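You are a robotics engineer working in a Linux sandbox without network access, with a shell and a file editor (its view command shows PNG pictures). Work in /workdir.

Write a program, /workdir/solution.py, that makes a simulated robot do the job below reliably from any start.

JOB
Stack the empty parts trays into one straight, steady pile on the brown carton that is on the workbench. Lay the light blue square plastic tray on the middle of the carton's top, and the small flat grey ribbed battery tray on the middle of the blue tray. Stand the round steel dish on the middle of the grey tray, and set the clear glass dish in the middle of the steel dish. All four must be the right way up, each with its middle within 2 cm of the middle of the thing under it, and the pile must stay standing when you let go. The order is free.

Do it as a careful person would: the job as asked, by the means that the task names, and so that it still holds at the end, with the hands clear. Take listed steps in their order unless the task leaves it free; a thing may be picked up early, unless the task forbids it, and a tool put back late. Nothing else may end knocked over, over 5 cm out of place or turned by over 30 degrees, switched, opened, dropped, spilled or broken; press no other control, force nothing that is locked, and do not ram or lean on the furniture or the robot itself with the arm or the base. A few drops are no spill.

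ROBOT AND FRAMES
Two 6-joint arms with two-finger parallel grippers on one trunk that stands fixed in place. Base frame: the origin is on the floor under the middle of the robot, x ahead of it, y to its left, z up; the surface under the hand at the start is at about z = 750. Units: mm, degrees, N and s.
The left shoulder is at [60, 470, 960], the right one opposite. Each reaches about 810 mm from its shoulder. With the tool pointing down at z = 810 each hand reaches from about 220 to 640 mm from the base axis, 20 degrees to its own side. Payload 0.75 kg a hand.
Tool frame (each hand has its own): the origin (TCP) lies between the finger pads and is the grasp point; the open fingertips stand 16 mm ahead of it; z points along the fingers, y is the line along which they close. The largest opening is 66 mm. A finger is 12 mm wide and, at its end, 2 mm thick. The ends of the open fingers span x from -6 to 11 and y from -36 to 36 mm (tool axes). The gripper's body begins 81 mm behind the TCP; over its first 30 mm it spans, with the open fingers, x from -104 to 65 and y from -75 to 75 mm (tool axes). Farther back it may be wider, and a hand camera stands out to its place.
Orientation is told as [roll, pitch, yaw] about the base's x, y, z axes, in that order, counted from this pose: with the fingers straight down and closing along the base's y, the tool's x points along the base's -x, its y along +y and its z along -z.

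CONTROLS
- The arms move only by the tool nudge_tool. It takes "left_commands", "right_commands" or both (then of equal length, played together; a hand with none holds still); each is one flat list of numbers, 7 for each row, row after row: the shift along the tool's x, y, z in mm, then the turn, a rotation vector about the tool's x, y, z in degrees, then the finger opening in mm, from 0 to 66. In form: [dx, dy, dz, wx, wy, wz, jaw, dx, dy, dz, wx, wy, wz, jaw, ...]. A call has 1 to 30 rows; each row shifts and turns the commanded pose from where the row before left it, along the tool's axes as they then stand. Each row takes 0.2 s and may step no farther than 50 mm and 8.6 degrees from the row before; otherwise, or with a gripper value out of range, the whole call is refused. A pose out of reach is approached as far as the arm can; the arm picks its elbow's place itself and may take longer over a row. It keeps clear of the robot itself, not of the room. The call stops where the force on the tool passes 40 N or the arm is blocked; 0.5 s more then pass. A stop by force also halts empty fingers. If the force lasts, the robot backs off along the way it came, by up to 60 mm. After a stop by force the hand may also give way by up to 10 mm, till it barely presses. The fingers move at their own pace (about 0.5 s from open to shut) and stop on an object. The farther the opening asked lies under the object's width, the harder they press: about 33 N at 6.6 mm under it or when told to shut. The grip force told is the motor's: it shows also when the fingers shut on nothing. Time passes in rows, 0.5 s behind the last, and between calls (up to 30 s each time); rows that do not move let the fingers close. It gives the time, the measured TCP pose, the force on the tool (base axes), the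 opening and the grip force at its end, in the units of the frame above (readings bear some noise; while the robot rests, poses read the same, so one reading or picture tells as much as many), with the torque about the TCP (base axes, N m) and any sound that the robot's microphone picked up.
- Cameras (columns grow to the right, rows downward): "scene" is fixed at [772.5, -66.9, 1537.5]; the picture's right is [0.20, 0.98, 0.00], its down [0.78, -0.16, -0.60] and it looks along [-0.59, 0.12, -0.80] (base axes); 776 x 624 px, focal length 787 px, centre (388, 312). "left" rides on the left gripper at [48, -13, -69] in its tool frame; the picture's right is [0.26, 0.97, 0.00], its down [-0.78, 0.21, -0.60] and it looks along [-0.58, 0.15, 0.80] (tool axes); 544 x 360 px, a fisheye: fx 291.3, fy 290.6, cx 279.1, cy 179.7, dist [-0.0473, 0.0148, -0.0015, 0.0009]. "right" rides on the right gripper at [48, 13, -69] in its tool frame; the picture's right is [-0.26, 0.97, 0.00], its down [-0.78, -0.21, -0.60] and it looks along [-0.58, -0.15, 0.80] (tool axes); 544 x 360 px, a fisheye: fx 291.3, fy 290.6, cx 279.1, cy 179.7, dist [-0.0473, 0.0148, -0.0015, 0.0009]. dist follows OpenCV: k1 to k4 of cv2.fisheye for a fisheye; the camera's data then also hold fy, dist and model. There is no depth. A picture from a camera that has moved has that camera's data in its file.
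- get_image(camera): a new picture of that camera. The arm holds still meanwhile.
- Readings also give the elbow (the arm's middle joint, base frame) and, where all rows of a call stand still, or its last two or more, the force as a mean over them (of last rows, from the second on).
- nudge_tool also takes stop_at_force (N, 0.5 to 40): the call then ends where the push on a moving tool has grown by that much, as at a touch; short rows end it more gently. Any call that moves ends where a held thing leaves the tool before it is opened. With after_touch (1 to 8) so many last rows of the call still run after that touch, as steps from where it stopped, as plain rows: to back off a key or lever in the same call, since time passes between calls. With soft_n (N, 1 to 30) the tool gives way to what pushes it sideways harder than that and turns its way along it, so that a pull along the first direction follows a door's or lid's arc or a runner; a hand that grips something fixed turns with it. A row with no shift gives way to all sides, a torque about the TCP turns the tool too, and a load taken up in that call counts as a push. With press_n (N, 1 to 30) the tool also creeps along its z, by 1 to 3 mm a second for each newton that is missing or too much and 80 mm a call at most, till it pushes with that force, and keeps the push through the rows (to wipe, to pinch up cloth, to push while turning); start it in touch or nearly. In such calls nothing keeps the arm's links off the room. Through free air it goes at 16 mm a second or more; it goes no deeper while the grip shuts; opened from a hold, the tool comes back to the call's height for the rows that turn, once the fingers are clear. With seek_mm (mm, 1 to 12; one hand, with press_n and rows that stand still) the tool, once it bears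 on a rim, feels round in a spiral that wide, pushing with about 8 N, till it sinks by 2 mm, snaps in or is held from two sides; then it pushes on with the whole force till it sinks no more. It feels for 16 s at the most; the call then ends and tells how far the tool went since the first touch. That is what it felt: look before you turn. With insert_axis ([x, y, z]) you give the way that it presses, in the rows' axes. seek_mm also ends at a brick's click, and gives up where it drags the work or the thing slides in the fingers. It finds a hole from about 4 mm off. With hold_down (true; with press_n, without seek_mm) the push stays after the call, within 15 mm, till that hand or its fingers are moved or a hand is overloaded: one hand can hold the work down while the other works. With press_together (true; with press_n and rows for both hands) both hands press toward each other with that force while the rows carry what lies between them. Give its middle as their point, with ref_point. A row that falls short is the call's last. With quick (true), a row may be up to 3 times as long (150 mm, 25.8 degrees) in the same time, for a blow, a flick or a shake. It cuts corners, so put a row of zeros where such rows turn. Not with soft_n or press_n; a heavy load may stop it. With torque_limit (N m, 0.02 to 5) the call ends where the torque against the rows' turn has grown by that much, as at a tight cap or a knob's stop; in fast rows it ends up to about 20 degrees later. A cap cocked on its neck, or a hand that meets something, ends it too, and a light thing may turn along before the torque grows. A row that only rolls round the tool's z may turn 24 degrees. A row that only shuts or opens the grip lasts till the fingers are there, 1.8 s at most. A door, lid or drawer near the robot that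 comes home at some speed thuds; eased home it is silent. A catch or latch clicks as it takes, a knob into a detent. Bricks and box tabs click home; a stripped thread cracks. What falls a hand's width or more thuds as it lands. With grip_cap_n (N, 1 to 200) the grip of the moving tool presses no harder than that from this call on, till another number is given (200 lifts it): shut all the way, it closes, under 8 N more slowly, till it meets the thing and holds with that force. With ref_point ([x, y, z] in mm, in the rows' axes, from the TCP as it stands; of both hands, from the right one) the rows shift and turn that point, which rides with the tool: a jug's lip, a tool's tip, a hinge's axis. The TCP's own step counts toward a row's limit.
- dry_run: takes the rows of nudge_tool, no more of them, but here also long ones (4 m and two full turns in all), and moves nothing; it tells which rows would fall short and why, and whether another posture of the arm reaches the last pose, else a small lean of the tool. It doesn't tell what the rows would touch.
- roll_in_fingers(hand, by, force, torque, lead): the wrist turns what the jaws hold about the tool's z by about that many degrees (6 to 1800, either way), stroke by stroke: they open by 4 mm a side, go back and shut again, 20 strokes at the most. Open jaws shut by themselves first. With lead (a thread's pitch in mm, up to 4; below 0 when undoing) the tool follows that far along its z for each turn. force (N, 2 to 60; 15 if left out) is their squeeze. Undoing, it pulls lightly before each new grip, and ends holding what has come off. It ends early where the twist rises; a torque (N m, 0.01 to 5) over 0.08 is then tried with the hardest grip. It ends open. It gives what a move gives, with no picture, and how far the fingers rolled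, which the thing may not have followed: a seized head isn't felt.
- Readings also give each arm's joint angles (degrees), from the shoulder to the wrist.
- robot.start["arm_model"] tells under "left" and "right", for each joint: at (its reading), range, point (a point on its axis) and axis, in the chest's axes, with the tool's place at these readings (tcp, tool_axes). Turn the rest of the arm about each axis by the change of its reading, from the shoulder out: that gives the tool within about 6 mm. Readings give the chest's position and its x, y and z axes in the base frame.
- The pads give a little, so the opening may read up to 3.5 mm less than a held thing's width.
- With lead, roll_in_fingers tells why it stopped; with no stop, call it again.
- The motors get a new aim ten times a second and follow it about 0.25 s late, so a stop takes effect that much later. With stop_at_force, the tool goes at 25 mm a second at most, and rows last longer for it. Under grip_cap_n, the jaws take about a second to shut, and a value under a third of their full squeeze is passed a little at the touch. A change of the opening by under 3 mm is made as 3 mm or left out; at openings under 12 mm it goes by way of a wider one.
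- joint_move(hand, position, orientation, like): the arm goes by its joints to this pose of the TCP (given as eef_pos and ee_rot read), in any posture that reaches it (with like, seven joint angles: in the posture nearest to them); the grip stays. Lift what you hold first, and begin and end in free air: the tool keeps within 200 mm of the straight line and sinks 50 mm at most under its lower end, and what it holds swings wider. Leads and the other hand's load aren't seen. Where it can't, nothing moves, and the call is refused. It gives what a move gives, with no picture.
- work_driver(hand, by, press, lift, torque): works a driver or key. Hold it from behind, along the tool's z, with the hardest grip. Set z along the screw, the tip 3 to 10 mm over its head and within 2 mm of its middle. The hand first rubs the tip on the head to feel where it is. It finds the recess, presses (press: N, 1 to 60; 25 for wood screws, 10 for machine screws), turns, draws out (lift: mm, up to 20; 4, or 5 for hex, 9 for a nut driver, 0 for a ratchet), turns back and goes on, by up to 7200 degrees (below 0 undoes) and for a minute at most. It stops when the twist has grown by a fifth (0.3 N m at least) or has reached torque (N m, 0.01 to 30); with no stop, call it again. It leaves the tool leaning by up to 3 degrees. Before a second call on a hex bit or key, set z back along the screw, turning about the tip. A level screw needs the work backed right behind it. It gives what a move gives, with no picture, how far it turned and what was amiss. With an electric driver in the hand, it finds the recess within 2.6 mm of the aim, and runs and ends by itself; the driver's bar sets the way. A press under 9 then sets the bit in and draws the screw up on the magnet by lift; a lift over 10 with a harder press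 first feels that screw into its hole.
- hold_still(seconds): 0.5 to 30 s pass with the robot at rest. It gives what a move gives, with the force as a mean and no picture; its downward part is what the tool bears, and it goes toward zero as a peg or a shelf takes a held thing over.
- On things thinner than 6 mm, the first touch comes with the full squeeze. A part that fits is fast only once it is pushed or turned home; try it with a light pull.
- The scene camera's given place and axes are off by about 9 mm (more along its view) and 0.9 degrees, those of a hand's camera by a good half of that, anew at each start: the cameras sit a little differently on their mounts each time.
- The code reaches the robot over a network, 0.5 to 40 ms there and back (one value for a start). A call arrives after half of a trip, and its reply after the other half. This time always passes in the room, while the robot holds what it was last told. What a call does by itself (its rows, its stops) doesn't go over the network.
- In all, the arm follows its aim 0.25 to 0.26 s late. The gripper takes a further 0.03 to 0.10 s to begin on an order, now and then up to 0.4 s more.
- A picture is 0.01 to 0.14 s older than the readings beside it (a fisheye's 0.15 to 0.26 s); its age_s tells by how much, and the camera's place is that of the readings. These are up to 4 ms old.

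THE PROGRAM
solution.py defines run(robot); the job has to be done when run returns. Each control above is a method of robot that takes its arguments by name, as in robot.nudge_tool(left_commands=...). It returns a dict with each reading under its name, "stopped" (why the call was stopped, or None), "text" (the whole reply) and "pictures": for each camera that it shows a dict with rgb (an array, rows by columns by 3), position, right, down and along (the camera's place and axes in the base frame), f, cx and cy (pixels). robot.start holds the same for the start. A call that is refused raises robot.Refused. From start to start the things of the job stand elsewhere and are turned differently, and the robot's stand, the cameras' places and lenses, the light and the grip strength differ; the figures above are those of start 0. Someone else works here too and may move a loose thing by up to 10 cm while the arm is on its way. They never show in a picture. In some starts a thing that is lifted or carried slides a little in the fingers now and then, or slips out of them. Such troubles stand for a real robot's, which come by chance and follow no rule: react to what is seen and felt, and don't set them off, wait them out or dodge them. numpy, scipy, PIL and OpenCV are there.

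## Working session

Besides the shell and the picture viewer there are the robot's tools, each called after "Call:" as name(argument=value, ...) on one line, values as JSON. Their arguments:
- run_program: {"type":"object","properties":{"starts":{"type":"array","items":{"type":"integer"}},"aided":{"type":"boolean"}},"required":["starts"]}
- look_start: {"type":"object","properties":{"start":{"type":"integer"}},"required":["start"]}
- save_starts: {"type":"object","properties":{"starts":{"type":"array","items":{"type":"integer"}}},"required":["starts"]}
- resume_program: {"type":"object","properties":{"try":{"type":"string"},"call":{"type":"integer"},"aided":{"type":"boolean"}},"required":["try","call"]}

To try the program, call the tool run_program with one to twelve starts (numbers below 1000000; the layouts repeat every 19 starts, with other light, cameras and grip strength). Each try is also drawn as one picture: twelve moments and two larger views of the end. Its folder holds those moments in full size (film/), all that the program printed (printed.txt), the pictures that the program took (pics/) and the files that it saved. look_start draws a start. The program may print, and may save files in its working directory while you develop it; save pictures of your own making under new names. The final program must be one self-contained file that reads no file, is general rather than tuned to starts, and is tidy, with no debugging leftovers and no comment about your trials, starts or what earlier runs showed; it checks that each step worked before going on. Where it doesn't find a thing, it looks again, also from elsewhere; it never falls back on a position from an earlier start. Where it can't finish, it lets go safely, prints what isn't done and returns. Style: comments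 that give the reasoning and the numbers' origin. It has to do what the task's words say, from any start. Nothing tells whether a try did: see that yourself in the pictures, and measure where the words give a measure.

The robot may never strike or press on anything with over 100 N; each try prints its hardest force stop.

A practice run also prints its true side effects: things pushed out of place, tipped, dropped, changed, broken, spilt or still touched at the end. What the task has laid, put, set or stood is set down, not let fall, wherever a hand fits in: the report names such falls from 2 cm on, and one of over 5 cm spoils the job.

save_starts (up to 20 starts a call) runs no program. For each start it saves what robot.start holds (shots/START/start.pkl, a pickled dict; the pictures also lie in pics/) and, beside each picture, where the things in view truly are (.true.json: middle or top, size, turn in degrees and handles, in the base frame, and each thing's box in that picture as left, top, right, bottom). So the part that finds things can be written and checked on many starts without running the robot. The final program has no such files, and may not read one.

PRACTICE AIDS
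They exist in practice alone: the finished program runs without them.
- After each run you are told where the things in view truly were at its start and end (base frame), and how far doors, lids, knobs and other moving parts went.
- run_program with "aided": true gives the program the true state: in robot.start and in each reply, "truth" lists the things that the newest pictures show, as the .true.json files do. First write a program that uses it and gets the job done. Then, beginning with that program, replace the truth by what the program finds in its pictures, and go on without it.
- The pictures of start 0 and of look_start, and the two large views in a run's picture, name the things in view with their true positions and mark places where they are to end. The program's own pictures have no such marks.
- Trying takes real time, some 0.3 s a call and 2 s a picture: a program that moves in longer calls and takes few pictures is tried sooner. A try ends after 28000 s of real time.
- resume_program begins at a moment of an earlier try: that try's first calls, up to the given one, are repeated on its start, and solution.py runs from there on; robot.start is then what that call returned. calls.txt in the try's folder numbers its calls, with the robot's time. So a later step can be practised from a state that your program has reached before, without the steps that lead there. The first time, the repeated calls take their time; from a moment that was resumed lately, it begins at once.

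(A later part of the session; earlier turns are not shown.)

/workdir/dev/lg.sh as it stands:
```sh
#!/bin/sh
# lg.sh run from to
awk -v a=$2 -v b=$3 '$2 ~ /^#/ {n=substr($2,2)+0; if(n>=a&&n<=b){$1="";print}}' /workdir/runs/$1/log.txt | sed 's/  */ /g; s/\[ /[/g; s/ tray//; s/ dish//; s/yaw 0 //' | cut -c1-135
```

```bash
cd /workdir && cat src/60_job.py
```

```text
# ---------------------------------------------------------------------------------------------------------------------
# The job

TRIES = 10                  # for each layer: room for several mishaps, a search, and a detour over a free spot
ON_PILE = BENCH + 45        # higher than the reel, lower than the carton
PINCH = level(3.5, 0, 12)   # where the pads bear, in the tool frame; a held thing slides and turns about this


def convinces(thing, found, z, second_look):
    """Whether a fit in a close view, on a support of height z, is surely the thing.

    The carton, and a tray that lies flat on the pile, are partly hidden or have little contrast. For all else the
    bar is higher, since a loop of cord, a circuit board or the other dish's rim can score 0.6.
    """
    if thing is CARTON or (not thing.round and z > ON_PILE and found.pose.tilt < 10):
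        return found.score > (0.48 if second_look else 0.6)
    return found.score > 0.65


class Hold:
    """A thing in the fingers. taken (as it was gripped or last slid) and pose (as last seen) are in the tool frame."""

    def __init__(self, thing, origin, grasp, taken):
        self.thing, self.origin, self.grasp = thing, origin, grasp
        self.arm, self.grip = grasp.arm, grasp.grip
        self.taken = self.pose = taken
        self.score = 0.7
        self.view = None

    def is_empty(self):
        """Whether the jaws have run on, because the thing has slipped out."""
        return self.arm.opening < self.grip.width[0]


class Job:
    def __init__(self, robot):
        self.robot = robot
        self.arms = [Arm(robot, side) for side in ('left', 'right')]
        self.either = dict.fromkeys(self.arms, 0)
        self.where = {}             # thing -> pose where it was last seen or left
        self.pile = [CARTON]        # the layers that are in place
        self.handled = set()        # these are no longer where they stood at the start
        self.astray = {}            # thing -> where it slipped out or was left on the pile; it may lie askew near there
        self.lost = set()           # these have to be searched for
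        self.failed = []            # grasps of the present layer that have not worked out
        self.in_vain = []           # places at which the hand has reached for the present layer without getting it
        self.scene_shift = None     # how far the scene camera is off from the hands' cameras
        self.held = None
        self.tries = dict.fromkeys(ORDER, 0)

    def layers(self):
        """The pile, and whatever lies on it or leans against it that has yet to be put right."""
        def on_pile(thing):
            pose = self.where[thing]
            return pose.p[2] > ON_PILE or (pose.tilt > 3 and self.touches_carton(thing, pose))

        loose = [thing for thing in ORDER[len(self.pile):] if not (self.held and thing is self.held.thing)]
        return self.pile + [thing for thing in loose if thing in self.where and on_pile(thing)]

    def touches_carton(self, thing, pose):
        return CARTON.gap(self.where[CARTON], thing.body(pose)).min() < 5

    # Moving about.

    def skyline(self):
        """The highest top on the bench; at least that of the blue tray on its reel, seen or not."""
        tops = [thing.body(pose)[:, 2].max() for thing, pose in self.where.items()
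                if not (self.held and thing is self.held.thing)]
        return max([BENCH + REEL.height + BLUE.height] + tops)

    def travel(self, arm, pose, jaw=None):
        """Up, across and down, 30 mm over everything: the arm may sag by 10 mm and what it holds may droop."""
        hang = arm.tool.p[2] - self.held.thing.body(arm.tool @ self.held.pose)[:, 2].min() if self.held else 20
        swings_over_platform = min(arm.tool.p[0], pose.p[0]) < PLATFORM_FRONT + 100
        top = max(self.skyline(), PLATFORM_TOP - 15 if swings_over_platform else BENCH)
        height = max(top + hang + 30, min(arm.tool.p[2], pose.p[2]))
        speed = 110 if self.held else 200
        if arm.tool.beside(pose) > 25 or np.abs(pose.minus(arm.tool)[3:]).max() > 15:
            if arm.tool.p[2] < height - 5:
                arm.move(arm.tool.raised(height - arm.tool.p[2]), speed=80, within=8)
            if not self.held and abs(arm.q[5]) > 30 and not easy_way(arm, arm.tool, pose):
                arm.unwind()        # or the shortest turn may run into that joint's stop
            if pose.p[2] < height - 5:
                arm.move(pose.raised(height - pose.p[2]), jaw, speed)
                speed = 80
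        arm.move(pose, jaw, speed)

    def park(self, arm):
        """To its own side, out of the way of the other arm and of the scene camera.

        A camera that stands beside the bench looks right across that place, so on its side the arm swings outward.
        """
        pose = Pose(DOWN, [310, 400 * arm.sign, 960])
        x, y, _ = self.robot.start['pictures']['scene']['position']
        if arm.shoulder[0] < x < 700 and y * arm.sign > 450:
            pose = Pose(turn([0, 0, 50 * arm.sign]) @ DOWN, [190, 640 * arm.sign, 980])
        if arm.tool.beside(pose) > 30 and not (self.held and self.held.arm is arm):
            self.travel(arm, pose, 66)

    def look_at(self, arm, point, distance, swing=0):
        self.park(next(other for other in self.arms if other is not arm))
        self.travel(arm, look_pose(arm, np.array(point, float), distance, swing), 66)
        return arm.look()

    def arm_near(self, y):
        return self.arms[int(y < 0)]

    # Finding things.

    def scene(self):
        picture = self.robot.get_image(camera='scene')['pictures']['scene']
        view = View(picture, camera_of(picture).moved((0, 0, 0) if self.scene_shift is None else self.scene_shift))
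        view.wood = view.bench_tint()
        return view

    def sightings(self, view, thing):
        """(fit, height of its support) for everything in the picture that may be this thing, best first."""
        places = [Place(BENCH), Place(BENCH + REEL.height)] if thing is BLUE else [Place(BENCH)]
        if thing in self.astray:    # on the pile, on a neighbour, or leaning on one; they are 25 to 50 mm high
            places += [Place(self.where[layer].p[2] + layer.seat, near(self.where[layer], layer.radius),
                             WOOD if layer is CARTON else PILE, True) for layer in self.pile]
            places += [Place(BENCH + height, near(self.astray[thing], 110), UNKNOWN, True) for height in (14, 32)]
        # The pile hides part of the carton, but its blue tray is easy to spot and tells where the carton is.
        load = {layer: self.where[CARTON].inv() @ self.where[layer] for layer in self.layers()[1:] if thing is CARTON}
        bodies = [layer.body(pose) for layer, pose in load.items()]
        found, last = [], self.where.get(thing)
        for place in places:
            z = place.z
            guesses = list(likely_poses(view, thing, z, place.region))
            if last and abs(last.p[2] - z) < (12 if place.askew else 4):
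                # Near its last place, also allow for the camera being 15 mm higher or lower than it is thought.
                guesses.append(last)
                guesses += [at for off in (-15, 0, 15) for at in likely_poses(view, thing, z + off, near(last, 60), 2)]
            if BLUE in load:
                guesses += [pose @ load[BLUE].inv() for pose in likely_poses(view, BLUE, z + CARTON.height)]
            found += [(candidate, z) for candidate in search(view, thing, place, guesses, bodies)]
        # What the hand has twice reached for in vain may be something else that only looks like the thing.
        found = [pair for pair in found if thing in self.pile
                 or sum(pair[0].pose.beside(place) < 40 for place in self.in_vain) < 2]
        return sorted(found, key=lambda pair: 0.004 * abs(pair[0].pose.p[2] - pair[1]) - quality(pair[0]))

    def note(self, thing, pose):
        """Keeps the pose; of the yaws that look alike it takes the one nearest to the yaw so far."""
        before = self.where.get(thing, pose)
        turned = before.yaw - pose.yaw
        pose = pose @ level(0, 0, 0, wrap(turned) - (0 if thing.round else wrap(turned, 180)))
        if thing is CARTON:
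            self.shift_pile(pose @ before.inv())
        if thing is BLUE and thing not in self.handled and pose.p[2] > BENCH + 30:
            self.where[REEL] = level(*pose.p[:2], BENCH)
        self.where[thing] = pose

    def shift_pile(self, shift, lowest=0):
        for layer in self.where.keys() & self.layers()[lowest:]:
            self.where[layer] = shift @ self.where[layer]

    def survey(self, view, thing):
        """Notes roughly where the thing is; False unless the picture leaves little doubt."""
        for found, z in self.sightings(view, thing)[:1]:
            self.note(thing, level(*found.pose.p[:2], z, found.pose.yaw))
            return found.score > 0.58
        return False

    def search_views(self):
        """The scene camera with both arms out of its way, then the hands' cameras over the bench, middle first."""
        for arm in self.arms:
            self.park(arm)
        yield self.scene()
        for ys in ((0, 150, 300), (-150, -300), (450,), (-450,)):
            for x, y in itertools.product((320, 480, 230), ys):
                yield self.look_at(self.arm_near(y), (x, y, BENCH), 320)

    def find(self, thing):
        """Searches till a likely place is borne out from close by. From afar, a weak score is worth a look."""
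        checked = []
        for i, view in enumerate(self.search_views()):
            for found, z in self.sightings(view, thing):
                if found.score > (0.5 if i else 0.35) and all(found.pose.beside(other) > 40 for other in checked):
                    checked.append(found.pose)
                    self.note(thing, level(*found.pose.p[:2], z, found.pose.yaw))
                    if self.inspect(self.arm_near(found.pose.p[1]), thing):
                        return True
        self.lost.add(thing)
        self.in_vain = []           # since it is nowhere else, those places deserve another try
        return False

    def settle(self, arm, view, thing, found, z, yaw=None):
        """Notes the thing's pose from a close view. What is known to stand level also corrects the arm's readings."""
        if thing in self.astray:
            self.note(thing, found.pose if found.pose.tilt > 3 else level(*found.pose.p, found.pose.yaw))
        elif thing is GLASS:    # its rim is too faint to learn from
            self.note(thing, level(*found.pose.p[:2], z))
        else:
            self.note(thing, arm.learn_level(view, found, z, yaw))

    def inspect(self, arm, thing, swing=0):
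        """Measures the thing with the hand's camera from close by; returns that view, or None if it is not there.

        If it does not show, the hand looks once more from farther off and from another side. If it shows far from
        the middle of the picture, or the camera turns out to be tilted, it is looked at afresh.
        """
        missed = False
        self.lost.add(thing)
        for looks in range(1, 6):
            before = self.where[thing]
            top = before.p + [0, 0, thing.height]
            view = self.look_at(arm, top, 150 + 1.25 * thing.radius + 80 * missed, swing + 25 * missed)
            sure = [(found, z) for found, z in self.sightings(view, thing) if convinces(thing, found, z, missed)]
            if not sure and missed:
                return None
            missed = not sure
            if missed:
                continue
            found, z = sure[0]
            # Of a thing that has stayed in place, the yaw is known too, and shows how the hand is truly turned.
            turned = wrap(before.yaw - found.pose.yaw, 180)
            untouched = not thing.round and abs(turned) < 10 and found.pose.beside(before) < 45
            self.settle(arm, view, thing, found, z, found.pose.yaw + turned if untouched else None)
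            step = (self.where[thing].p - before.p) * [1, 1, 0]
            if self.scene_shift is None and thing is CARTON and np.linalg.norm(step) < 50:
                self.scene_shift = step
                for other in set(self.where) - {thing} - self.handled:
                    self.where[other] = self.where[other].moved(step)
            if np.linalg.norm(step) < 45 and (found.pose.tilt < 3 or looks > 1):
                self.lost.remove(thing)
                return view
        return None

    def inspect_pile(self, arm):
        """Measures every layer that shows. Unless the top one sits well from one of two sides, it is to be redone."""
        layers = self.layers()
        for swing in (0, -25):
            view = self.inspect(arm, CARTON, swing) or self.find(CARTON) and self.inspect(arm, CARTON, swing)
            if not view:
                raise Trouble('the pile cannot be checked, as the carton is not seen')
            for i, layer in enumerate(self.pile[1:], 1):
                rest = view.without(*(upper.body(self.where[upper]) for upper in layers[i + 1:]))
                pose, tilt = self.where[layer], 4 if layer is GLASS else 0.9
                found = track(rest, layer, believe(pose, (4, 4, 2, tilt, tilt, 3)), PILE, around(pose, 6))
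                # Of a covered grey tray only the corners show, which is too little to go by.
                top, plain = layer is layers[-1], found.score > 0.6 and found.seen > 0.35 and layer is not GREY
                if self.sits_well(layer, found) if top else plain:
                    self.shift_pile(level(*found.pose.p[:2], pose.p[2], found.pose.yaw) @ pose.inv(), i)
                    if top:
                        return
            if layers != self.pile or self.pile == [CARTON]:
                return
        top = self.pile.pop()
        raise Trouble(f'the {top} does not sit well on the {top.under}')

    def sits_well(self, thing, found):
        """Within half of the 20 mm allowed, at its height, and level; the glass may lean a little in the steel's flare.

        Since each new grip is a risk too, 16 mm will do from the third try on.
        """
        under = self.where[thing.under]
        slack = 1 if self.tries[thing] < 3 else 1.6
        off, high = found.pose.beside(under), found.pose.p[2] - under.p[2] - thing.under.seat
        return (found.score > 0.45 and off < 10 * slack and abs(high) < 5 * slack
                and found.pose.tilt < (8 if thing is GLASS else 4.5) * slack)

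    # Planning.

    def seat_goals(self, thing):
        """The thing's seats with their costs. The blue tray's yaw fixes that of the grey one, so it also bears the
        cost of bringing that; and it had best lie square with the carton, as every sixth seat does."""
        goals = seats(thing, self.where[thing.under])
        if thing is not BLUE or GREY not in self.where:
            return [(goal, 0) for goal in goals]
        onward = [best_plan(self.either, GREY, self.where[GREY], [(seat, 0) for seat in seats(GREY, goal)], self.where)
< truncated lines 271-326 >
...(found.weight) > 3 or found.pose.beside(pose) > 22:
                raise Trouble(f'the {thing} is no longer under the hand')
            self.settle(arm, view, thing, found, pose.p[2])
            if gap == 5 and arm.tool.beside(above(gap)) < 3:
                break
        if np.abs(arm.tool.minus(above(5))).max() > 9:      # mm or degrees; the open fingers have about that much room
            raise Trouble(f'the hand does not get over the {thing}')
        # The aim lies 1.5 mm deep, because friction lets the arm stop short by about that much.
        goal = above(-grip.depth - 1.5)
        arm.move(goal, speed=30, touching=True)
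        if arm.tool.p[2] > goal.p[2] + 4 + grip.depth / 3:
            raise Trouble(f'the fingers did not get down beside the wall of the {thing}')
        arm.set_jaw(grip.shut)
        self.handled.add(thing)
        # The jaws centre the thing between them, but how deep they have it is as it came out.
        taken = grasp.tool.inv()
        taken.p[2] = (arm.tool.inv() @ self.where[thing]).p[2]
        self.held = Hold(thing, self.where[thing], grasp, taken)
        if not grip.width[0] < arm.opening < grip.width[1]:
            self.let_go(self.held.origin.p[2])
            raise Trouble(f'the fingers shut to {arm.opening:.1f} mm, which is not the {thing}')
        arm.move(arm.tool.raised(22), speed=40, within=8)
        self.confirm_hold()
        self.in_vain = []

    def check_hold(self, ground=UNKNOWN):
        """Measures how the thing sits in the fingers now, and keeps the view; False if it is not seen there.

        It is taken to sit as it was gripped unless the picture clearly fits better if it has slid, which it can do
        along the pads (x and z) and about the line of closing (y). A poor fit may come from its moving just then,
        so the hand waits and looks again, and is content with less each time.
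        """
        held = self.held
        for least in (held.score - 0.15, 0.55, 0.45):
            if held.is_empty():
                break
            view, tool = held.arm.look(), held.arm.tool
            pinch, taken = tool @ PINCH, tool @ held.taken
            firm = track(view, held.thing, believe(taken, (2.5, 0.7, 1.5, 2, 1.5, 1), pinch), ground, [])
            slides = [pinch @ level(0, 0, 0).moved((x, 0, z, 0, angle, 0)) @ PINCH.inv() @ held.taken
                      for x, z, angle in itertools.product((-6, 0, 6), (0, 5), (-12, 0, 12))]
            slid = track(view, held.thing, believe(taken, (5, 1, 4, 4, 6, 2), pinch), ground,
                         slides if firm.score < held.score - 0.08 else [firm.pose])
            found = slid if slid.score > firm.score + 0.06 else firm
            if found.score > least:
                held.pose, held.score = tool.inv() @ found.pose, max(found.score, 0.7)
                held.taken = held.pose if found is slid else held.taken
                held.view = view
                return True
            held.arm.set_jaw(held.grip.shut)
        return False

    def confirm_hold(self):
        if not self.check_hold():
            raise Trouble(f'the {self.held.thing} is not seen in the fingers')

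    def over(self, goal, height):
        """The tool's pose that has the held thing level at that height over its goal."""
        return goal.raised(height) @ self.held.pose.inv()

    def choose_goal(self, goals):
        """The goal that is most comfortable with the present grasp, and whether it is in reach (else the first)."""
        arm, grasp = self.held.arm, self.held.grasp._replace(tool=self.held.pose.inv())
        costs = [grasp_cost(self.held.thing, goal, grasp, self.where) + extra
                 if easy_way(arm, arm.tool, self.over(goal, 0)) else np.inf for goal, extra in goals]
        return goals[np.argmin(costs)][0], min(costs) < np.inf

    # Setting down.

    def marks(self):
        """The layers by which the pile is sighted, each with the last view less whatever covers that layer."""
        held = self.held
        for mark in {BLUE: [CARTON], GLASS: [BLUE, STEEL]}.get(held.thing, [BLUE, CARTON]):
            covers = [layer.body(self.where[layer]) for layer in self.pile[self.pile.index(mark) + 1:]]
            if mark is not STEEL:   # that is seen through the glass
                covers.append(held.thing.body(held.arm.tool @ held.pose))
            yield mark, held.view.without(*covers)

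    def sight_pile(self, weight):
        """Corrects the pile's place by a new picture; returns the new weight, or None if the picture disagrees.

        The pictures on the way down add up, since one alone may show the pile's edges in only one direction.
        Between them the readings drift by about a millimetre.
        """
        self.confirm_hold()
        fixed = False
        for mark, view in self.marks():
            if mark is CARTON and fixed:
                break
            before = self.where[mark]
            belief = Belief(before, loosened(weight, (1.2, 1.2, 1, 0.3, 0.3, 0.5)))
            found = track(view, mark, belief, PILE, around(before, 7))
            if found.seen > 0.08 and found.score > mark.sure:
                self.shift_pile(level(*found.pose.p[:2], before.p[2], found.pose.yaw) @ before.inv())
                weight, fixed = found.weight, spread(found.weight) < 2
            elif found.seen > 0.08 and not fixed:
                return None
        return weight

    def vantage(self, goal, poor):
        """A tool pose 50 mm over the goal, but so far aside that the held thing leaves the pile's edges in view.

        It keeps away from the poor poses, from which the pile did not show: there the hand's shadow may lie on it.
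        """
        arm, thing = self.held.arm, self.held.thing
        mark = CARTON if thing is BLUE else BLUE
        blind = self.held.view.without(thing.body(self.held.view.camera @ arm.mount.inv() @ self.held.pose))

        def shown(pile):
            """The share of the edges in view that runs in the direction in which there are fewest."""
            along = mark.top[blind.free(blind.project(pile(mark.top[:, :3]))), 3:5]
            return np.linalg.eigvalsh(along.T @ along)[0] / len(mark.top)

        def worth(offset):
            """Half a side in each direction is enough, even if the pile is 10 mm off; then near and easy is best."""
            tool = self.over(goal.moved(offset), 50)
            blind.camera = tool @ arm.mount
            least = min(shown(pile) for pile in around(self.where[mark], 10))
            return (min(least, 0.12) - np.linalg.norm(offset) / 2000 - min(strain(arm, tool), 20) / 200
                    - 0.05 * sum(tool.beside(other) < 45 for other in poor))

        offsets = [(r * np.cos(a), r * np.sin(a), 0) for r in (0, 25, 50, 75) for a in np.radians(range(0, 360, 30))
                   if goal.p[0] + r * np.cos(a) - thing.radius > PLATFORM_FRONT + 15]
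        return self.over(goal.moved(max(offsets, key=worth, default=(0, 0, 0))), 50)

    def line_up(self, seat, weight, confirmed):
        """Brings the held thing to 6 mm over the rim below it; False if a picture on the way shows the pile elsewhere.

        seat is in the carton's frame. Once the pile has twice been sighted in the same place (confirmed), a poor
        picture from close over it is put down to the hand's shadow.
        """
        arm, thing = self.held.arm, self.held.thing
        rim = thing.under.height - thing.under.seat
        for gap in (25, 6, 6, 6, 6):
            close = gap == 6
            arm.move(self.over(self.where[CARTON] @ seat, rim + gap), speed=40 if close else 60,
                     within=1.5 if close else 4)
            sighted = self.sight_pile(weight)
            if sighted is None and not confirmed:
                return False
            weight = weight if sighted is None else sighted
            # What has to go in between walls has 6 mm of room at the least; a third of that is used.
            error = (arm.tool @ self.held.pose).minus(self.where[CARTON] @ seat)
            if close and np.hypot(*error[:2]) < (2 if rim else 3) and np.abs(error[3:]).max() < 3:
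                break
        return True

    def lower(self, goal):
        """Lowers the held thing till it stands; returns how far above the goal it has come to rest.

        The force reading is too coarse to feel that, but the arm stays behind its aim. The arm is soft (0.7 N a
        millimetre), so even the deepest aim presses with only some newtons.
        """
        arm = self.held.arm
        for depth in (3, 6, 9):
            aim = self.over(goal, -depth)
            arm.move(aim, speed=30, touching=True)
            if arm.tool.p[2] > aim.p[2] + 2.5:
                break
        self.check_hold(PILE if goal.p[2] > ON_PILE else UNKNOWN)
        return (arm.tool @ self.held.pose).p[2] - goal.p[2]

    def let_go(self, z):
        """Opens just enough, and draws the fingers out along the wall."""
        arm, thing, grasp = self.held.arm, self.held.thing, self.held.grasp
        pose = arm.tool @ self.held.pose
        if z > ON_PILE:
            self.astray[thing] = pose
        arm.relax()
        arm.set_jaw(arm.opening + grasp.grip.release)
        self.where[thing], self.held = level(*pose.p[:2], z, pose.yaw), None
        arm.move(arm.tool.moved((arm.tool @ grasp.tool.inv()).R @ grasp.way_out * (grasp.grip.depth + 20)), speed=40)

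    def stack(self, goal):
        """Sets the held thing on the pile, which may have been moved since it was last seen."""
        arm, thing = self.held.arm, self.held.thing
        seat, last_seen, poor = self.where[CARTON].inv() @ goal, None, []
        for _ in range(5):
            before = self.where[CARTON]
            self.travel(arm, self.vantage(before @ seat, poor))
            weight = self.sight_pile(believe(before, (7, 7, 2, 1, 1, 2)).weight)
            if weight is None or spread(weight) > 4 or self.where[CARTON].beside(before) > 22:
                # It is not there: go back the way that the thing came, so that the scene camera can see the pile.
                poor.append(arm.tool)
                self.note(CARTON, before)
                self.travel(arm, self.over(self.held.origin, self.skyline() + 50 - self.held.origin.p[2]))
                if not self.survey(self.scene(), CARTON):
                    self.note(CARTON, before)
                    raise Trouble('the pile is not seen')
                goal, in_reach = self.choose_goal(self.seat_goals(thing))
                if not in_reach:
                    raise Trouble(f'the pile is out of reach as the {thing} is held')
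                seat = self.where[CARTON].inv() @ goal
                continue
            confirmed, last_seen = last_seen and self.where[CARTON].beside(last_seen) < 4, self.where[CARTON]
            if self.line_up(seat, weight, confirmed):
                # Heights are seen to about 3 mm. A grey tray caught on the blue one's wall is only 5.5 mm too high.
                goal = self.where[CARTON] @ seat
                if -6 < self.lower(goal) < (4 if thing is GREY else 6.5):
                    self.let_go(goal.p[2])
                    self.pile.append(thing)
                    return
        raise Trouble(f'the {thing} does not go down onto its seat')

    def set_aside(self, goal):
        """Sets the held thing down at goal, or on the bench if the support that was there has gone."""
        self.travel(self.held.arm, self.over(goal, 20))
        self.check_hold()
        if self.lower(goal) < -6:
            goal = level(*goal.p[:2], BENCH, goal.yaw)
            self.lower(goal)
        self.let_go(goal.p[2])

    def free_hand(self):
        """What a hand still holds goes back where it came from, or to a free spot if that is no place for it."""
        if not self.held:
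            return
        thing, origin = self.held.thing, self.held.origin
        if self.held.is_empty():
            self.astray[thing], self.held = self.held.arm.tool @ self.held.pose, None
            self.lost.add(thing)
            return
        goals = [(origin, 100)]     # so costly that any free spot in reach comes first
        if thing in self.astray or self.touches_carton(thing, origin):
            goals += [(level(*spot, yaw), 0) for spot in itertools.islice(self.free_spots(thing, origin.p[:2]), 6)
                      for yaw in range(0, 360, 30)]
        self.set_aside(self.choose_goal(goals)[0])

    # The whole.

    def add(self, thing):
        """One try at the next layer, from whatever state the last one has left."""
        self.tries[thing] += 1
        self.free_hand()
        for missing in [other for other in ORDER if other in self.lost]:
            if not self.find(missing) and missing in (CARTON, thing):
                raise Trouble(f'the {missing} is nowhere to be seen')
        # The arm that carries has to see both the pile and the thing itself, since each arm has its own errors. If
        # the close look speaks clearly for the other arm, that takes over, once.
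        plan = self.plan(thing, self.either)
        arm = plan.grasp.arm if plan.grasp else self.arm_near(self.where[thing].p[1])
        for loyalty in (1.5, np.inf):
            self.inspect_pile(arm)
            if not self.inspect(arm, thing):
                raise Trouble(f'the {thing} is not where it was last seen')
            plan = self.plan(thing, {other: 0 if other is arm else loyalty for other in self.arms})
            if not plan.grasp:
                raise Trouble(f'neither arm can take the {thing} to the pile')
            if plan.grasp.arm is arm:
                break
            arm = plan.grasp.arm
        self.failed.append(plan.grasp)      # till it has worked
        self.pick(thing, plan.grasp)
        if plan.goal.p[2] < ON_PILE:
            self.set_aside(plan.goal)
        else:
            self.stack(plan.goal)
            self.inspect_pile(arm)
        self.failed = []

    def attempt(self, step, *arguments):
        try:
            step(*arguments)
        except (Trouble, self.robot.Refused) as trouble:
            print(f'Trouble: {trouble}.')

    def run(self):
        for arm in self.arms:
            self.attempt(self.park, arm)
        view = self.scene()
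        self.lost = {thing for thing in ORDER if not self.survey(view, thing)}
        while len(self.pile) < len(ORDER) and self.tries[ORDER[len(self.pile)]] < TRIES:
            self.attempt(self.add, ORDER[len(self.pile)])
        for _ in range(3):          # nothing is held by now, unless the last try has failed
            self.attempt(self.free_hand)
        for arm in self.arms:
            self.attempt(self.park, arm)
        for thing in ORDER[1:]:
            if thing not in self.pile or self.where[thing].beside(self.where[thing.under]) > 20:
                print(f'Not done: the {thing} is not on the middle of the {thing.under}.')


def run(robot):
    Job(robot).run()
```

Call:
run_program(starts=[324,325,326,327,328,329])

```text
start 324: the program ran to its end; ended at 211 s after 137 calls; force stops 0; side effects: none; picture: runs/046_start324/film.png
truly, at the start (base frame, mm): board holder middle [400.0, 320.0, 797.0], turned -180.0 degrees; sensor board carton middle [435.0, 67.0, 775.0], turned 92.0 degrees; battery tray middle [287.0, -80.0, 754.0], turned -180.0 degrees; steel parts dish middle [431.0, -207.0, 763.0], turned 92.0 degrees; glass dish middle [260.0, 85.0, 766.0], turned 139.0 degrees; wire reel middle [400.0, 320.0, 770.0], turned 180.0 degrees; solder wire dispenser middle [486.0, -77.0, 758.0], turned 2.0 degrees; cross screwdriver middle [590.0, 235.0, 765.0], turned -175.0 degrees; sensor board middle [570.0, -80.0, 756.0], turned -96.0 degrees; controller board middle [570.0, 50.0, 758.0], turned -83.0 degrees; fume extractor switch middle [703.0, -113.0, 883.0], turned to -12.0 degrees (shut -12.0, open 12.0); antistatic brush middle [672.0, 160.0, 756.0], turned -172.0 degrees; soldering iron middle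 [678.0, -189.0, 794.0], turned -90.0 degrees; soldering iron cord middle [571.0, -288.0, 757.0]; extractor rotor middle [728.0, -70.0, 815.0], turned to 0.0 degrees (shut 0.0, open 360.0); fume extractor middle [735.0, -70.0, 824.0], turned -90.0 degrees
truly, at the end (base frame, mm): board holder middle [435.0, 68.0, 807.0], turned -178.0 degrees; sensor board carton middle [435.0, 67.0, 775.0], turned 92.0 degrees; battery tray middle [432.0, 64.0, 813.0], turned 92.0 degrees; steel parts dish middle [433.0, 66.0, 830.0], turned 168.0 degrees; glass dish middle [433.0, 66.0, 848.0], turned 16.0 degrees; wire reel middle [400.0, 320.0, 770.0], turned 180.0 degrees; cartridge fuse middle [495.0, -450.0, 753.0], turned -11.0 degrees; cartridge fuse middle [495.0, -500.0, 753.0], turned -11.0 degrees; usb stick middle [539.0, -541.0, 754.0], turned -110.0 degrees; soldering iron cord middle [571.0, -288.0, 757.0]; rechargeable battery middle [600.0, -390.0, 757.0], turned -180.0 degrees; leather desk pad middle [375.0, -688.0, 751.0], turned -179.0 degrees; rechargeable battery middle [580.0, -580.0, 757.0], turned -180.0 degrees; rechargeable battery middle [600.0, -550.0, 757.0], turned -180.0 degrees; cross screwdriver middle [590.0, 235.0, 765.0], turned -175.0 degrees; solder wire dispenser middle [486.0, -77.0, 758.0], turned 2.0 degrees
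truly, parts that move: fume extractor switch turns from -12 (shut) to 12 (open) degrees: -12 at the start, -12 to -12 on the way, -12 at the end; extractor rotor turns from 0 (shut) to 360 (open) degrees: 0 at the start, 0 to 0 on the way, 0 at the end; temperature knob turns from 0 (shut) to 240 (open) degrees: 0 at the start, 0 to 0 on the way, 0 at the end

start 325: the program ran to its end; ended at 1527 s after 529 calls; force stops 0; side effects: none; picture: runs/046_start325/film.png
truly, at the start (base frame, mm): board holder middle [500.0, 220.0, 797.0], turned 180.0 degrees; sensor board carton middle [520.0, 0.0, 775.0], turned 180.0 degrees; battery tray middle [501.0, -142.0, 754.0], turned 180.0 degrees; steel parts dish middle [332.0, -191.0, 763.0], turned -171.0 degrees; glass dish middle [394.0, -8.0, 766.0], turned 38.0 degrees; solder wire dispenser middle [586.0, -178.0, 758.0], turned 2.0 degrees; sensor board middle [670.0, -180.0, 756.0], turned -96.0 degrees; controller board middle [670.0, -50.0, 758.0], turned -83.0 degrees; soldering iron cord middle [671.0, -388.0, 757.0]; fume extractor switch middle [803.0, -213.0, 883.0], turned to -12.0 degrees (shut -12.0, open 12.0); soldering iron middle [777.0, -290.0, 794.0], turned -90.0 degrees
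truly, at the end (base frame, mm): board holder middle [525.0, 3.0, 807.0], turned 119.0 degrees; sensor board carton middle [520.0, 0.0, 775.0], turned 180.0 degrees; battery tray middle [494.0, -143.0, 754.0], turned 179.0 degrees; steel parts dish middle [332.0, -191.0, 763.0], turned -171.0 degrees; glass dish middle [394.0, -8.0, 766.0], turned 38.0 degrees; wire reel middle [500.0, 220.0, 770.0], turned 180.0 degrees; cartridge fuse middle [595.0, -550.0, 753.0], turned -11.0 degrees; magnifying glass middle [670.0, 450.0, 759.0], turned -160.0 degrees; solder wire dispenser middle [586.0, -178.0, 758.0], turned 2.0 degrees; cartridge fuse middle [595.0, -600.0, 753.0], turned -11.0 degrees; soldering iron cord middle [671.0, -388.0, 757.0]
truly, parts that move: fume extractor switch turns from -12 (shut) to 12 (open) degrees: -12 at the start, -12 to -12 on the way, -12 at the end; extractor rotor turns from 0 (shut) to 360 (open) degrees: 0 at the start, 0 to 0 on the way, 0 at the end; temperature knob turns from 0 (shut) to 240 (open) degrees: 0 at the start, 0 to 0 on the way, 0 at the end
Trouble: the right arm's move ended early (stopped in row 7 (right hand): the held thing left the tool; the commanded pose is now the measured one).
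Trouble: the right arm's move ended early (stopped in row 7 (right hand): the held thing left the tool; the commanded pose is now the measured one).
Trouble: the grey tray is not where it was last seen.
Trouble: the grey tray is not where it was last seen.
Trouble: the grey tray is not where it was last seen.
Trouble: the grey tray is not where it was last seen.
Trouble: the grey tray is not where it was last seen.
Trouble: the grey tray is not where it was last seen.
Trouble: the grey tray is not where it was last seen.
Trouble: the grey tray is not where it was last seen.
Not done: the grey tray is not on the middle of the blue tray.
Not done: the steel dish is not on the middle of the grey tray.
Not done: the glass dish is not on the middle of the steel dish.

start 326: the program ran to its end; ended at 231 s after 158 calls; force stops 0; side effects: none; picture: runs/046_start326/film.png
truly, at the start (base frame, mm): board holder middle [550.0, 270.0, 797.0], turned 180.0 degrees; sensor board carton middle [523.0, 53.0, 775.0], turned 139.0 degrees; battery tray middle [527.0, -216.0, 754.0], turned 180.0 degrees; steel parts dish middle [407.0, -294.0, 763.0], turned -4.0 degrees; glass dish middle [403.0, 245.0, 766.0], turned -119.0 degrees; wire reel middle [550.0, 270.0, 770.0], turned 180.0 degrees; solder wire dispenser middle [636.0, -128.0, 758.0], turned 2.0 degrees; sensor board middle [720.0, -130.0, 756.0], turned -96.0 degrees
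truly, at the end (base frame, mm): board holder middle [524.0, 53.0, 807.0], turned 139.0 degrees; sensor board carton middle [523.0, 53.0, 775.0], turned 139.0 degrees; battery tray middle [528.0, 55.0, 813.0], turned -131.0 degrees; steel parts dish middle [528.0, 57.0, 830.0], turned 121.0 degrees; glass dish middle [528.0, 57.0, 848.0], turned 157.0 degrees; wire reel middle [550.0, 270.0, 770.0], turned 180.0 degrees; cartridge fuse middle [645.0, -500.0, 753.0], turned -11.0 degrees; cartridge fuse middle [645.0, -550.0, 753.0], turned -11.0 degrees
truly, parts that move: fume extractor switch turns from -12 (shut) to 12 (open) degrees: -12 at the start, -12 to -12 on the way, -12 at the end; extractor rotor turns from 0 (shut) to 360 (open) degrees: 0 at the start, 0 to 0 on the way, 0 at the end; temperature knob turns from 0 (shut) to 240 (open) degrees: 0 at the start, 0 to 0 on the way, 0 at the end

start 327: the program ran to its end; ended at 233 s after 163 calls; force stops 0; side effects: none; picture: runs/046_start327/film.png
truly, at the start (base frame, mm): board holder middle [400.0, 370.0, 797.0], turned -180.0 degrees; sensor board carton middle [370.0, 130.0, 775.0], turned -102.0 degrees; battery tray middle [269.0, -7.0, 754.0], turned -180.0 degrees; steel parts dish middle [251.0, -191.0, 763.0], turned -163.0 degrees; glass dish middle [306.0, 264.0, 766.0], turned -14.0 degrees; wire reel middle [400.0, 370.0, 770.0], turned 180.0 degrees; solder wire dispenser middle [486.0, -27.0, 758.0], turned 2.0 degrees; cross screwdriver middle [590.0, 285.0, 765.0], turned -175.0 degrees; sensor board middle [570.0, -30.0, 756.0], turned -96.0 degrees; controller board middle [570.0, 100.0, 758.0], turned -83.0 degrees; antistatic brush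 middle [672.0, 210.0, 756.0], turned -172.0 degrees; fume extractor switch middle [703.0, -63.0, 883.0], turned to -12.0 degrees (shut -12.0, open 12.0); soldering iron cord middle [571.0, -238.0, 757.0]
truly, at the end (base frame, mm): board holder middle [371.0, 130.0, 807.0], turned 78.0 degrees; sensor board carton middle [370.0, 130.0, 775.0], turned -102.0 degrees; battery tray middle [373.0, 129.0, 813.0], turned 167.0 degrees; steel parts dish middle [374.0, 131.0, 830.0], turned 3.0 degrees; glass dish middle [374.0, 131.0, 848.0], turned -31.0 degrees; wire reel middle [400.0, 370.0, 770.0], turned -180.0 degrees; red test probe middle [281.0, -780.0, 756.0], turned -87.0 degrees; black test probe middle [310.0, -767.0, 756.0], turned -85.0 degrees; leather desk pad middle [375.0, -638.0, 751.0], turned -179.0 degrees; blue hook-up wire middle [363.0, -784.0, 777.0]; red hook-up wire middle [367.0, -787.0, 780.0]; black hook-up wire middle [370.0, -787.0, 777.0]; orange hook-up wire middle [375.0, -789.0, 774.0]; debug adapter middle [416.0, -712.0, 766.0], turned -180.0 degrees; teal hook-up wire middle [378.0, -790.0, 771.0]; ribbon cable middle [414.0, -737.0, 766.0], turned to -0.0 degrees (shut 0.0, open 80.0)
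truly, parts that move: fume extractor switch turns from -12 (shut) to 12 (open) degrees: -12 at the start, -12 to -12 on the way, -12 at the end; extractor rotor turns from 0 (shut) to 360 (open) degrees: 0 at the start, 0 to 0 on the way, 0 at the end; ribbon cable turns from 0 (shut) to 80 (open) degrees: 0 at the start, 0 to 0 on the way, -0 at the end

start 328: the program ran to its end; ended at 214 s after 143 calls; force stops 0; side effects: none; picture: runs/046_start328/film.png
truly, at the start (base frame, mm): board holder middle [500.0, 220.0, 797.0], turned 180.0 degrees; sensor board carton middle [510.0, 65.0, 775.0], turned 5.0 degrees; battery tray middle [526.0, -162.0, 754.0], turned 180.0 degrees; steel parts dish middle [439.0, -372.0, 763.0], turned -169.0 degrees; glass dish middle [330.0, 103.0, 766.0], turned -79.0 degrees; wire reel middle [500.0, 220.0, 770.0], turned 180.0 degrees; solder wire dispenser middle [586.0, -178.0, 758.0], turned 2.0 degrees; cross screwdriver middle [690.0, 135.0, 765.0], turned -175.0 degrees; sensor board middle [670.0, -180.0, 756.0], turned -96.0 degrees; controller board middle [670.0, -50.0, 758.0], turned -83.0 degrees
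truly, at the end (base frame, mm): board holder middle [515.0, 66.0, 807.0], turned 140.0 degrees; sensor board carton middle [510.0, 65.0, 775.0], turned 5.0 degrees; battery tray middle [515.0, 67.0, 813.0], turned -129.0 degrees; steel parts dish middle [516.0, 69.0, 830.0], turned -29.0 degrees; glass dish middle [516.0, 69.0, 848.0], turned -135.0 degrees; cartridge fuse middle [595.0, -550.0, 753.0], turned -11.0 degrees; solder wire dispenser middle [586.0, -178.0, 758.0], turned 2.0 degrees; cartridge fuse middle [595.0, -600.0, 753.0], turned -11.0 degrees; soldering iron cord middle [671.0, -388.0, 757.0]
truly, parts that move: fume extractor switch turns from -12 (shut) to 12 (open) degrees: -12 at the start, -12 to -12 on the way, -12 at the end; extractor rotor turns from 0 (shut) to 360 (open) degrees: 0 at the start, 0 to 0 on the way, 0 at the end; temperature knob turns from 0 (shut) to 240 (open) degrees: 0 at the start, 0 to 0 on the way, 0 at the end

start 329: the program ran to its end; ended at 191 s after 132 calls; force stops 0; side effects: none; picture: runs/046_start329/film.png
truly, at the start (base frame, mm): board holder middle [500.0, 320.0, 797.0], turned 180.0 degrees; sensor board carton middle [416.0, 77.0, 775.0], turned -131.0 degrees; battery tray middle [514.0, -69.0, 754.0], turned 180.0 degrees; steel parts dish middle [424.0, -283.0, 763.0], turned -79.0 degrees; glass dish middle [378.0, 317.0, 766.0], turned -110.0 degrees; wire reel middle [500.0, 320.0, 770.0], turned 180.0 degrees; solder wire dispenser middle [586.0, -78.0, 758.0], turned 2.0 degrees; cross screwdriver middle [690.0, 235.0, 765.0], turned -175.0 degrees; controller board middle [670.0, 50.0, 758.0], turned -83.0 degrees; sensor board middle [670.0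, -80.0, 756.0], turned -96.0 degrees
truly, at the end (base frame, mm): board holder middle [418.0, 78.0, 807.0], turned 138.0 degrees; sensor board carton middle [416.0, 77.0, 775.0], turned -131.0 degrees; battery tray middle [419.0, 82.0, 813.0], turned -131.0 degrees; steel parts dish middle [420.0, 83.0, 830.0], turned 13.0 degrees; glass dish middle [420.0, 83.0, 848.0], turned 177.0 degrees; wire reel middle [500.0, 320.0, 770.0], turned 180.0 degrees; cartridge fuse middle [595.0, -450.0, 753.0], turned -11.0 degrees; cartridge fuse middle [595.0, -500.0, 753.0], turned -11.0 degrees; leather desk pad middle [474.0, -688.0, 751.0], turned -179.0 degrees; usb stick middle [639.0, -541.0, 754.0], turned -110.0 degrees; magnifying glass middle [670.0, 550.0, 759.0], turned -160.0 degrees; soldering iron cord middle [671.0, -288.0, 757.0]; rechargeable battery middle [700.0, -390.0, 757.0], turned 180.0 degrees
truly, parts that move: fume extractor switch turns from -12 (shut) to 12 (open) degrees: -12 at the start, -12 to -12 on the way, -12 at the end; extractor rotor turns from 0 (shut) to 360 (open) degrees: 0 at the start, 0 to 0 on the way, 0 at the end
```

```bash
cd /workdir && sh dev/lg.sh 045_start237 150 192 | cut -c1-220 | head -120
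```

```text
 #150 hold glass 0.72 0.46 s1 [-0.3 -0.6 -1.6 -0.7 -0.5 -0. ] err [5. 2.5 0.5] tilt 1.2/2 sp1.0
 #150 hold+ glass 0.75 0.46 s0 [0. -0.2 -1.8 -0.3 -0.9 0. ] err [5.2 2.7 0.2] tilt 1.1/2 sp2.1
 #150 set_aside
 #154 hold glass 0.70 0.46 s1 [-0.4 0.4 -1.6 -0.1 0.9 -0. ] err [4.6 -1.5 -0.1] tilt 0.2/1 sp1.0
 #154 hold+ glass 0.73 0.46 s0 [-0.4 -0.3 -1.6 -1.3 1.1 -0.1] err [4.6 -1.9 -0.1] tilt 1.3/1 sp2.2
 #154 lower
 #155 move touch [-0.9 -1.2 2.7 -0.2 -0.3 -0.1]
 #156 hold glass 0.68 0.46 s1 [-0.2 0.4 -1.3 -0.3 0.6 0. ] err [4.3 -1.6 -0.7] tilt 0.7/1 sp1.0
 #156 hold+ glass 0.72 0.46 s0 [-0.5 -1. -0.5 -2.6 0.9 -0.1] err [4.1 -2.3 0. ] tilt 2.6/1 sp1.9
 #156 let_go
 #158 jaw 21.1 21.1 0.2 bias [0.3 0.2 -0.7 -1. 0. 2.4]
 #159 INJECTED
 #159 PLAN glass left 0.2 g0 lean 5 [352. 6. 35. -25.] [476. 1. 59. 8.] goal [426. 146.8 831. ] -40
 #159 inspect_pile
 #162 sight carton 0.71 0.78 z750 err [3. -0.5 0.7] yaw -0 tilt 0.7/0 | 0.59 0.74 z750 err [-6.5 0.3 -5.2] yaw -1 tilt 6.4/0
 #162 track blue 0.83 0.56 s0 [0.1 0.1 -0.8 -0.2 -0.2 0.1] err [3.3 -0.4 -0.8] yaw -0 tilt 0.2/0 sp0.7
 #162 track grey 0.40 0.18 s2 [1.3 5.3 0.2 0. -0.1 -0.9] err [5.5 5.4 -0.3] yaw -2 tilt 0.1/0 sp1.9
 #162 track steel 0.69 1.00 s1 [0.1 -0.4 0.8 -0.5 -0.4 0.1] err [2.2 0.4 -0.2] tilt 0.7/0 sp0.9
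 #162 PILE carto [420. 152. 750.] t0 blue [420. 150. 800.] t0 grey [422. 148. 809.] t0 steel [423. 148. 817.5] t0
 #164 sight glass 0.59 1.00 z750 err [3.3 0.5 -0.4] tilt 0.0/0
 #166 sight glass 0.63 0.82 z750 err [3.3 0.5 1. ] tilt 0.1/0
 #166 PRINT Trouble: the glass is not where it was last seen.
 #166 find
 #168 sight glass 0.62 1.00 z750 err [-1.1 0.1 -0.3] tilt 0.2/0 | 0.44 1.00 z750 err [212.9 -557.1 4.6] yaw 0 tilt 1.0/0
 #170 sight glass 0.66 1.00 z750 err [3.2 -0.5 -0.5] tilt 0.1/0
 #170 PLAN glass left 0.4 g0 lean 5 [375. -5. 37. 61.] [475. 1. 59. 7.] goal [425.3 148.2 831. ] 35
 #170 inspect_pile
 #172 sight carton 0.72 0.76 z750 err [1.7 -0.3 -0.4] yaw -0 tilt 0.2/0 | 0.48 0.57 z750 err [15.8 -17.7 -7.1] yaw 89 tilt 6.9/0
 #172 track blue 0.82 0.56 s0 [0.1 -0.3 -1. -0.1 -0.2 -0. ] err [2.8 -0.8 -1. ] yaw -1 tilt 0.3/0 sp0.7
 #172 track grey 0.33 0.20 s2 [1.1 5.2 0.2 0. -0.1 -0.9] err [4.7 5. -0.3] yaw -3 tilt 0.1/0 sp2.0
 #172 track steel 0.75 1.00 s1 [-0.5 0.6 1.5 -0.2 -0.4 -0. ] err [1.2 0.5 0.5] tilt 0.4/0 sp0.9
 #172 PILE carto [420. 152. 750.] t0 blue [420. 150. 800.] t0 grey [422. 148. 809.] t0 steel [423. 148. 817.5] t0
 #174 sight glass 0.64 1.00 z750 err [2.7 1.2 -0.6] tilt 0.1/0
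 #176 sight glass 0.64 1.00 z750 err [3.6 1.6 0.2] tilt 0.2/0
 #176 PRINT Trouble: the glass is not where it was last seen.
 #176 find
 #178 sight glass 0.63 1.00 z750 err [-1.2 -0.1 -0.5] tilt 0.2/0 | 0.44 1.00 z750 err [212.9 -556.8 4.8] yaw 0 tilt 1.0/0
 #180 sight glass 0.65 1.00 z750 err [3.2 0.2 -0.1] tilt 0.1/0
 #182 sight glass 0.68 1.00 z750 err [3.1 1.2 1.5] tilt 0.1/0
 #182 PLAN glass left 0.4 g0 lean 5 [374. -5. 37. 62.] [474. 1. 59. 7.] goal [424.3 148.5 831. ] 35
 #182 inspect_pile
 #184 sight carton 0.71 0.78 z750 err [1.2 -0.4 -0.6] yaw -1 tilt 0.1/0 | 0.57 0.74 z750 err [-8.4 0.7 -5.8] yaw -1 tilt 6.3/0
 #184 track blue 0.79 0.55 s0 [0.1 -0.1 -0.9 -0.1 -0.2 0.1] err [2.5 -1.1 -0.9] yaw -1 tilt 0.3/0 sp0.7
 #184 track grey 0.43 0.17 s2 [-1.2 5.1 -0.3 -0. -0. -0.4] err [2.2 4.6 -0.8] yaw -2 tilt 0.0/0 sp1.8
 #184 track steel 0.73 1.00 s1 [0.5 -0.2 0.8 -0.4 -0.3 -0. ] err [1.5 0. -0.2] tilt 0.5/0 sp0.9
 #184 PILE carto [420. 152. 750.] t0 blue [420. 150. 800.] t0 grey [422. 148. 809.] t0 steel [423. 148. 817.5] t0
 #186 sight glass 0.65 1.00 z750 err [3.2 1.2 -0. ] tilt 0.1/0
 #188 sight glass 0.65 1.00 z750 err [3.5 1.4 1.1] tilt 0.2/0
 #188 PRINT Trouble: the glass is not where it was last seen.
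 #188 find
 #190 sight glass 0.62 1.00 z750 err [-1.2 -0.1 -0.5] tilt 0.2/0 | 0.43 1.00 z750 err [212.9 -557. 4.7] yaw 0 tilt 1.0/0
 #192 sight glass 0.65 1.00 z750 err [3.2 -0.7 0.6] tilt 0.1/0
 #192 PLAN glass left 0.4 g0 lean 5 [375. -5. 37. 61.] [475. 1. 59. 8.] goal [424.5 147.9 831. ] 35
 #192 inspect_pile
```

View /workdir/runs/046_start325/film.png

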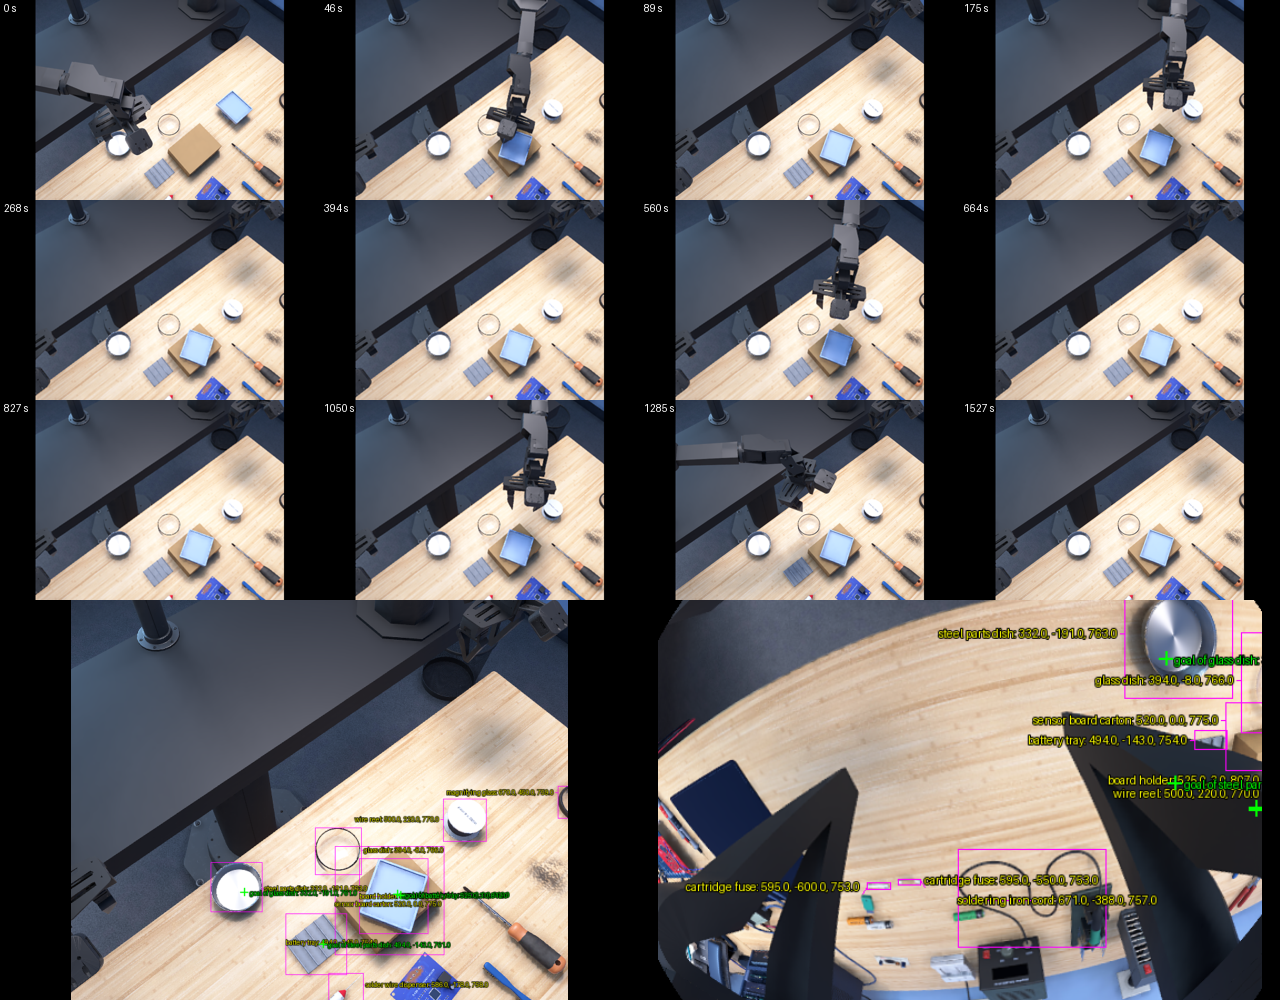

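```bash
cd /workdir && ls runs/046_start325 && head -90 runs/046_start325/calls.txt | cut -c1-220; ls runs/046_start325/pics | head -70 | tr '\n' ' '
```

```text
calls.txt
film
film.png
pics
printed.txt
solution.py
1 4.1 s nudge_tool
2 6.0 s nudge_tool
3 6.0 s get_image
4 13.9 s nudge_tool
5 13.9 s get_image
6 17.6 s nudge_tool
7 17.6 s get_image
8 23.5 s nudge_tool
9 24.4 s nudge_tool
10 24.4 s get_image
11 25.6 s nudge_tool
12 26.7 s nudge_tool
13 27.8 s nudge_tool
14 28.7 s nudge_tool
15 29.6 s nudge_tool
16 29.6 s get_image
17 31.6 s nudge_tool
18 33.3 s nudge_tool
19 35.2 s nudge_tool
20 36.3 s nudge_tool
21 36.3 s get_image
22 37.5 s nudge_tool
23 40.2 s nudge_tool
24 40.2 s get_image
25 41.7 s nudge_tool
26 41.7 s get_image
27 43.4 s nudge_tool
28 44.9 s nudge_tool
29 46.0 s nudge_tool
30 47.1 s nudge_tool
31 48.6 s nudge_tool
32 48.6 s get_image
33 50.0 s nudge_tool
34 50.9 s nudge_tool
35 50.9 s get_image
36 51.9 s nudge_tool
37 53.8 s nudge_tool
38 56.1 s nudge_tool
39 57.1 s nudge_tool
40 58.6 s nudge_tool
41 58.6 s get_image
42 64.0 s nudge_tool
43 66.5 s nudge_tool
44 66.5 s get_image
45 70.0 s nudge_tool
46 70.0 s get_image
47 73.5 s nudge_tool
48 75.2 s nudge_tool
49 75.2 s get_image
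50 76.4 s nudge_tool
51 77.7 s nudge_tool
52 78.6 s nudge_tool
53 78.6 s get_image
54 80.6 s nudge_tool
55 82.3 s nudge_tool
56 84.8 s nudge_tool
57 86.8 s nudge_tool
58 89.3 s nudge_tool
59 89.3 s get_image
60 94.5 s nudge_tool
61 94.5 s get_image
62 99.8 s nudge_tool
63 99.8 s get_image
64 104.3 s nudge_tool
65 104.3 s get_image
66 110.6 s nudge_tool
67 112.3 s nudge_tool
68 112.3 s get_image
69 113.5 s nudge_tool
70 113.5 s get_image
71 114.7 s nudge_tool
72 116.4 s nudge_tool
73 119.1 s nudge_tool
74 121.0 s nudge_tool
75 123.5 s nudge_tool
76 123.5 s get_image
77 129.8 s nudge_tool
78 129.8 s get_image
79 134.3 s nudge_tool
80 134.4 s get_image
81 140.2 s nudge_tool
82 140.2 s get_image
83 146.1 s nudge_tool
84 146.1 s get_image
85 152.3 s nudge_tool
86 152.3 s get_image
87 158.6 s nudge_tool
88 158.6 s get_image
89 163.5 s get_image
90 168.7 s nudge_tool
000_left.json 000_left.png 000_right.json 000_right.png 000_scene.json 000_scene.png 004_scene.json 004_scene.png 007_left.json 007_left.png 009_left.json 009_left.png 013_left.json 013_left.png 020_left.json 020_left.png 026_left.json 026_left.png 030_left.json 030_left.png 032_left.json 032_left.png 039_left.json 039_left.png 042_left.json 042_left.png 050_left.json 050_left.png 054_right.json 054_right.png 057_right.json 057_right.png 061_right.json 061_right.png 065_right.json 065_right.png 073_scene.json 073_scene.png 076_right.json 076_right.png 079_right.json 079_right.png 081_right.json 081_right.png 085_right.json 085_right.png 087_right.json 087_right.png 094_scene.json 094_scene.png 096_right.json 096_right.png 099_right.json 099_right.png 101_right.json 101_right.png 104_right.json 104_right.png 106_right.json 106_right.png 109_right.json 109_right.png 110_scene.json 110_scene.png 113_left.json 113_left.png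 116_left.json 116_left.png 118_left.json 118_left.png 
```

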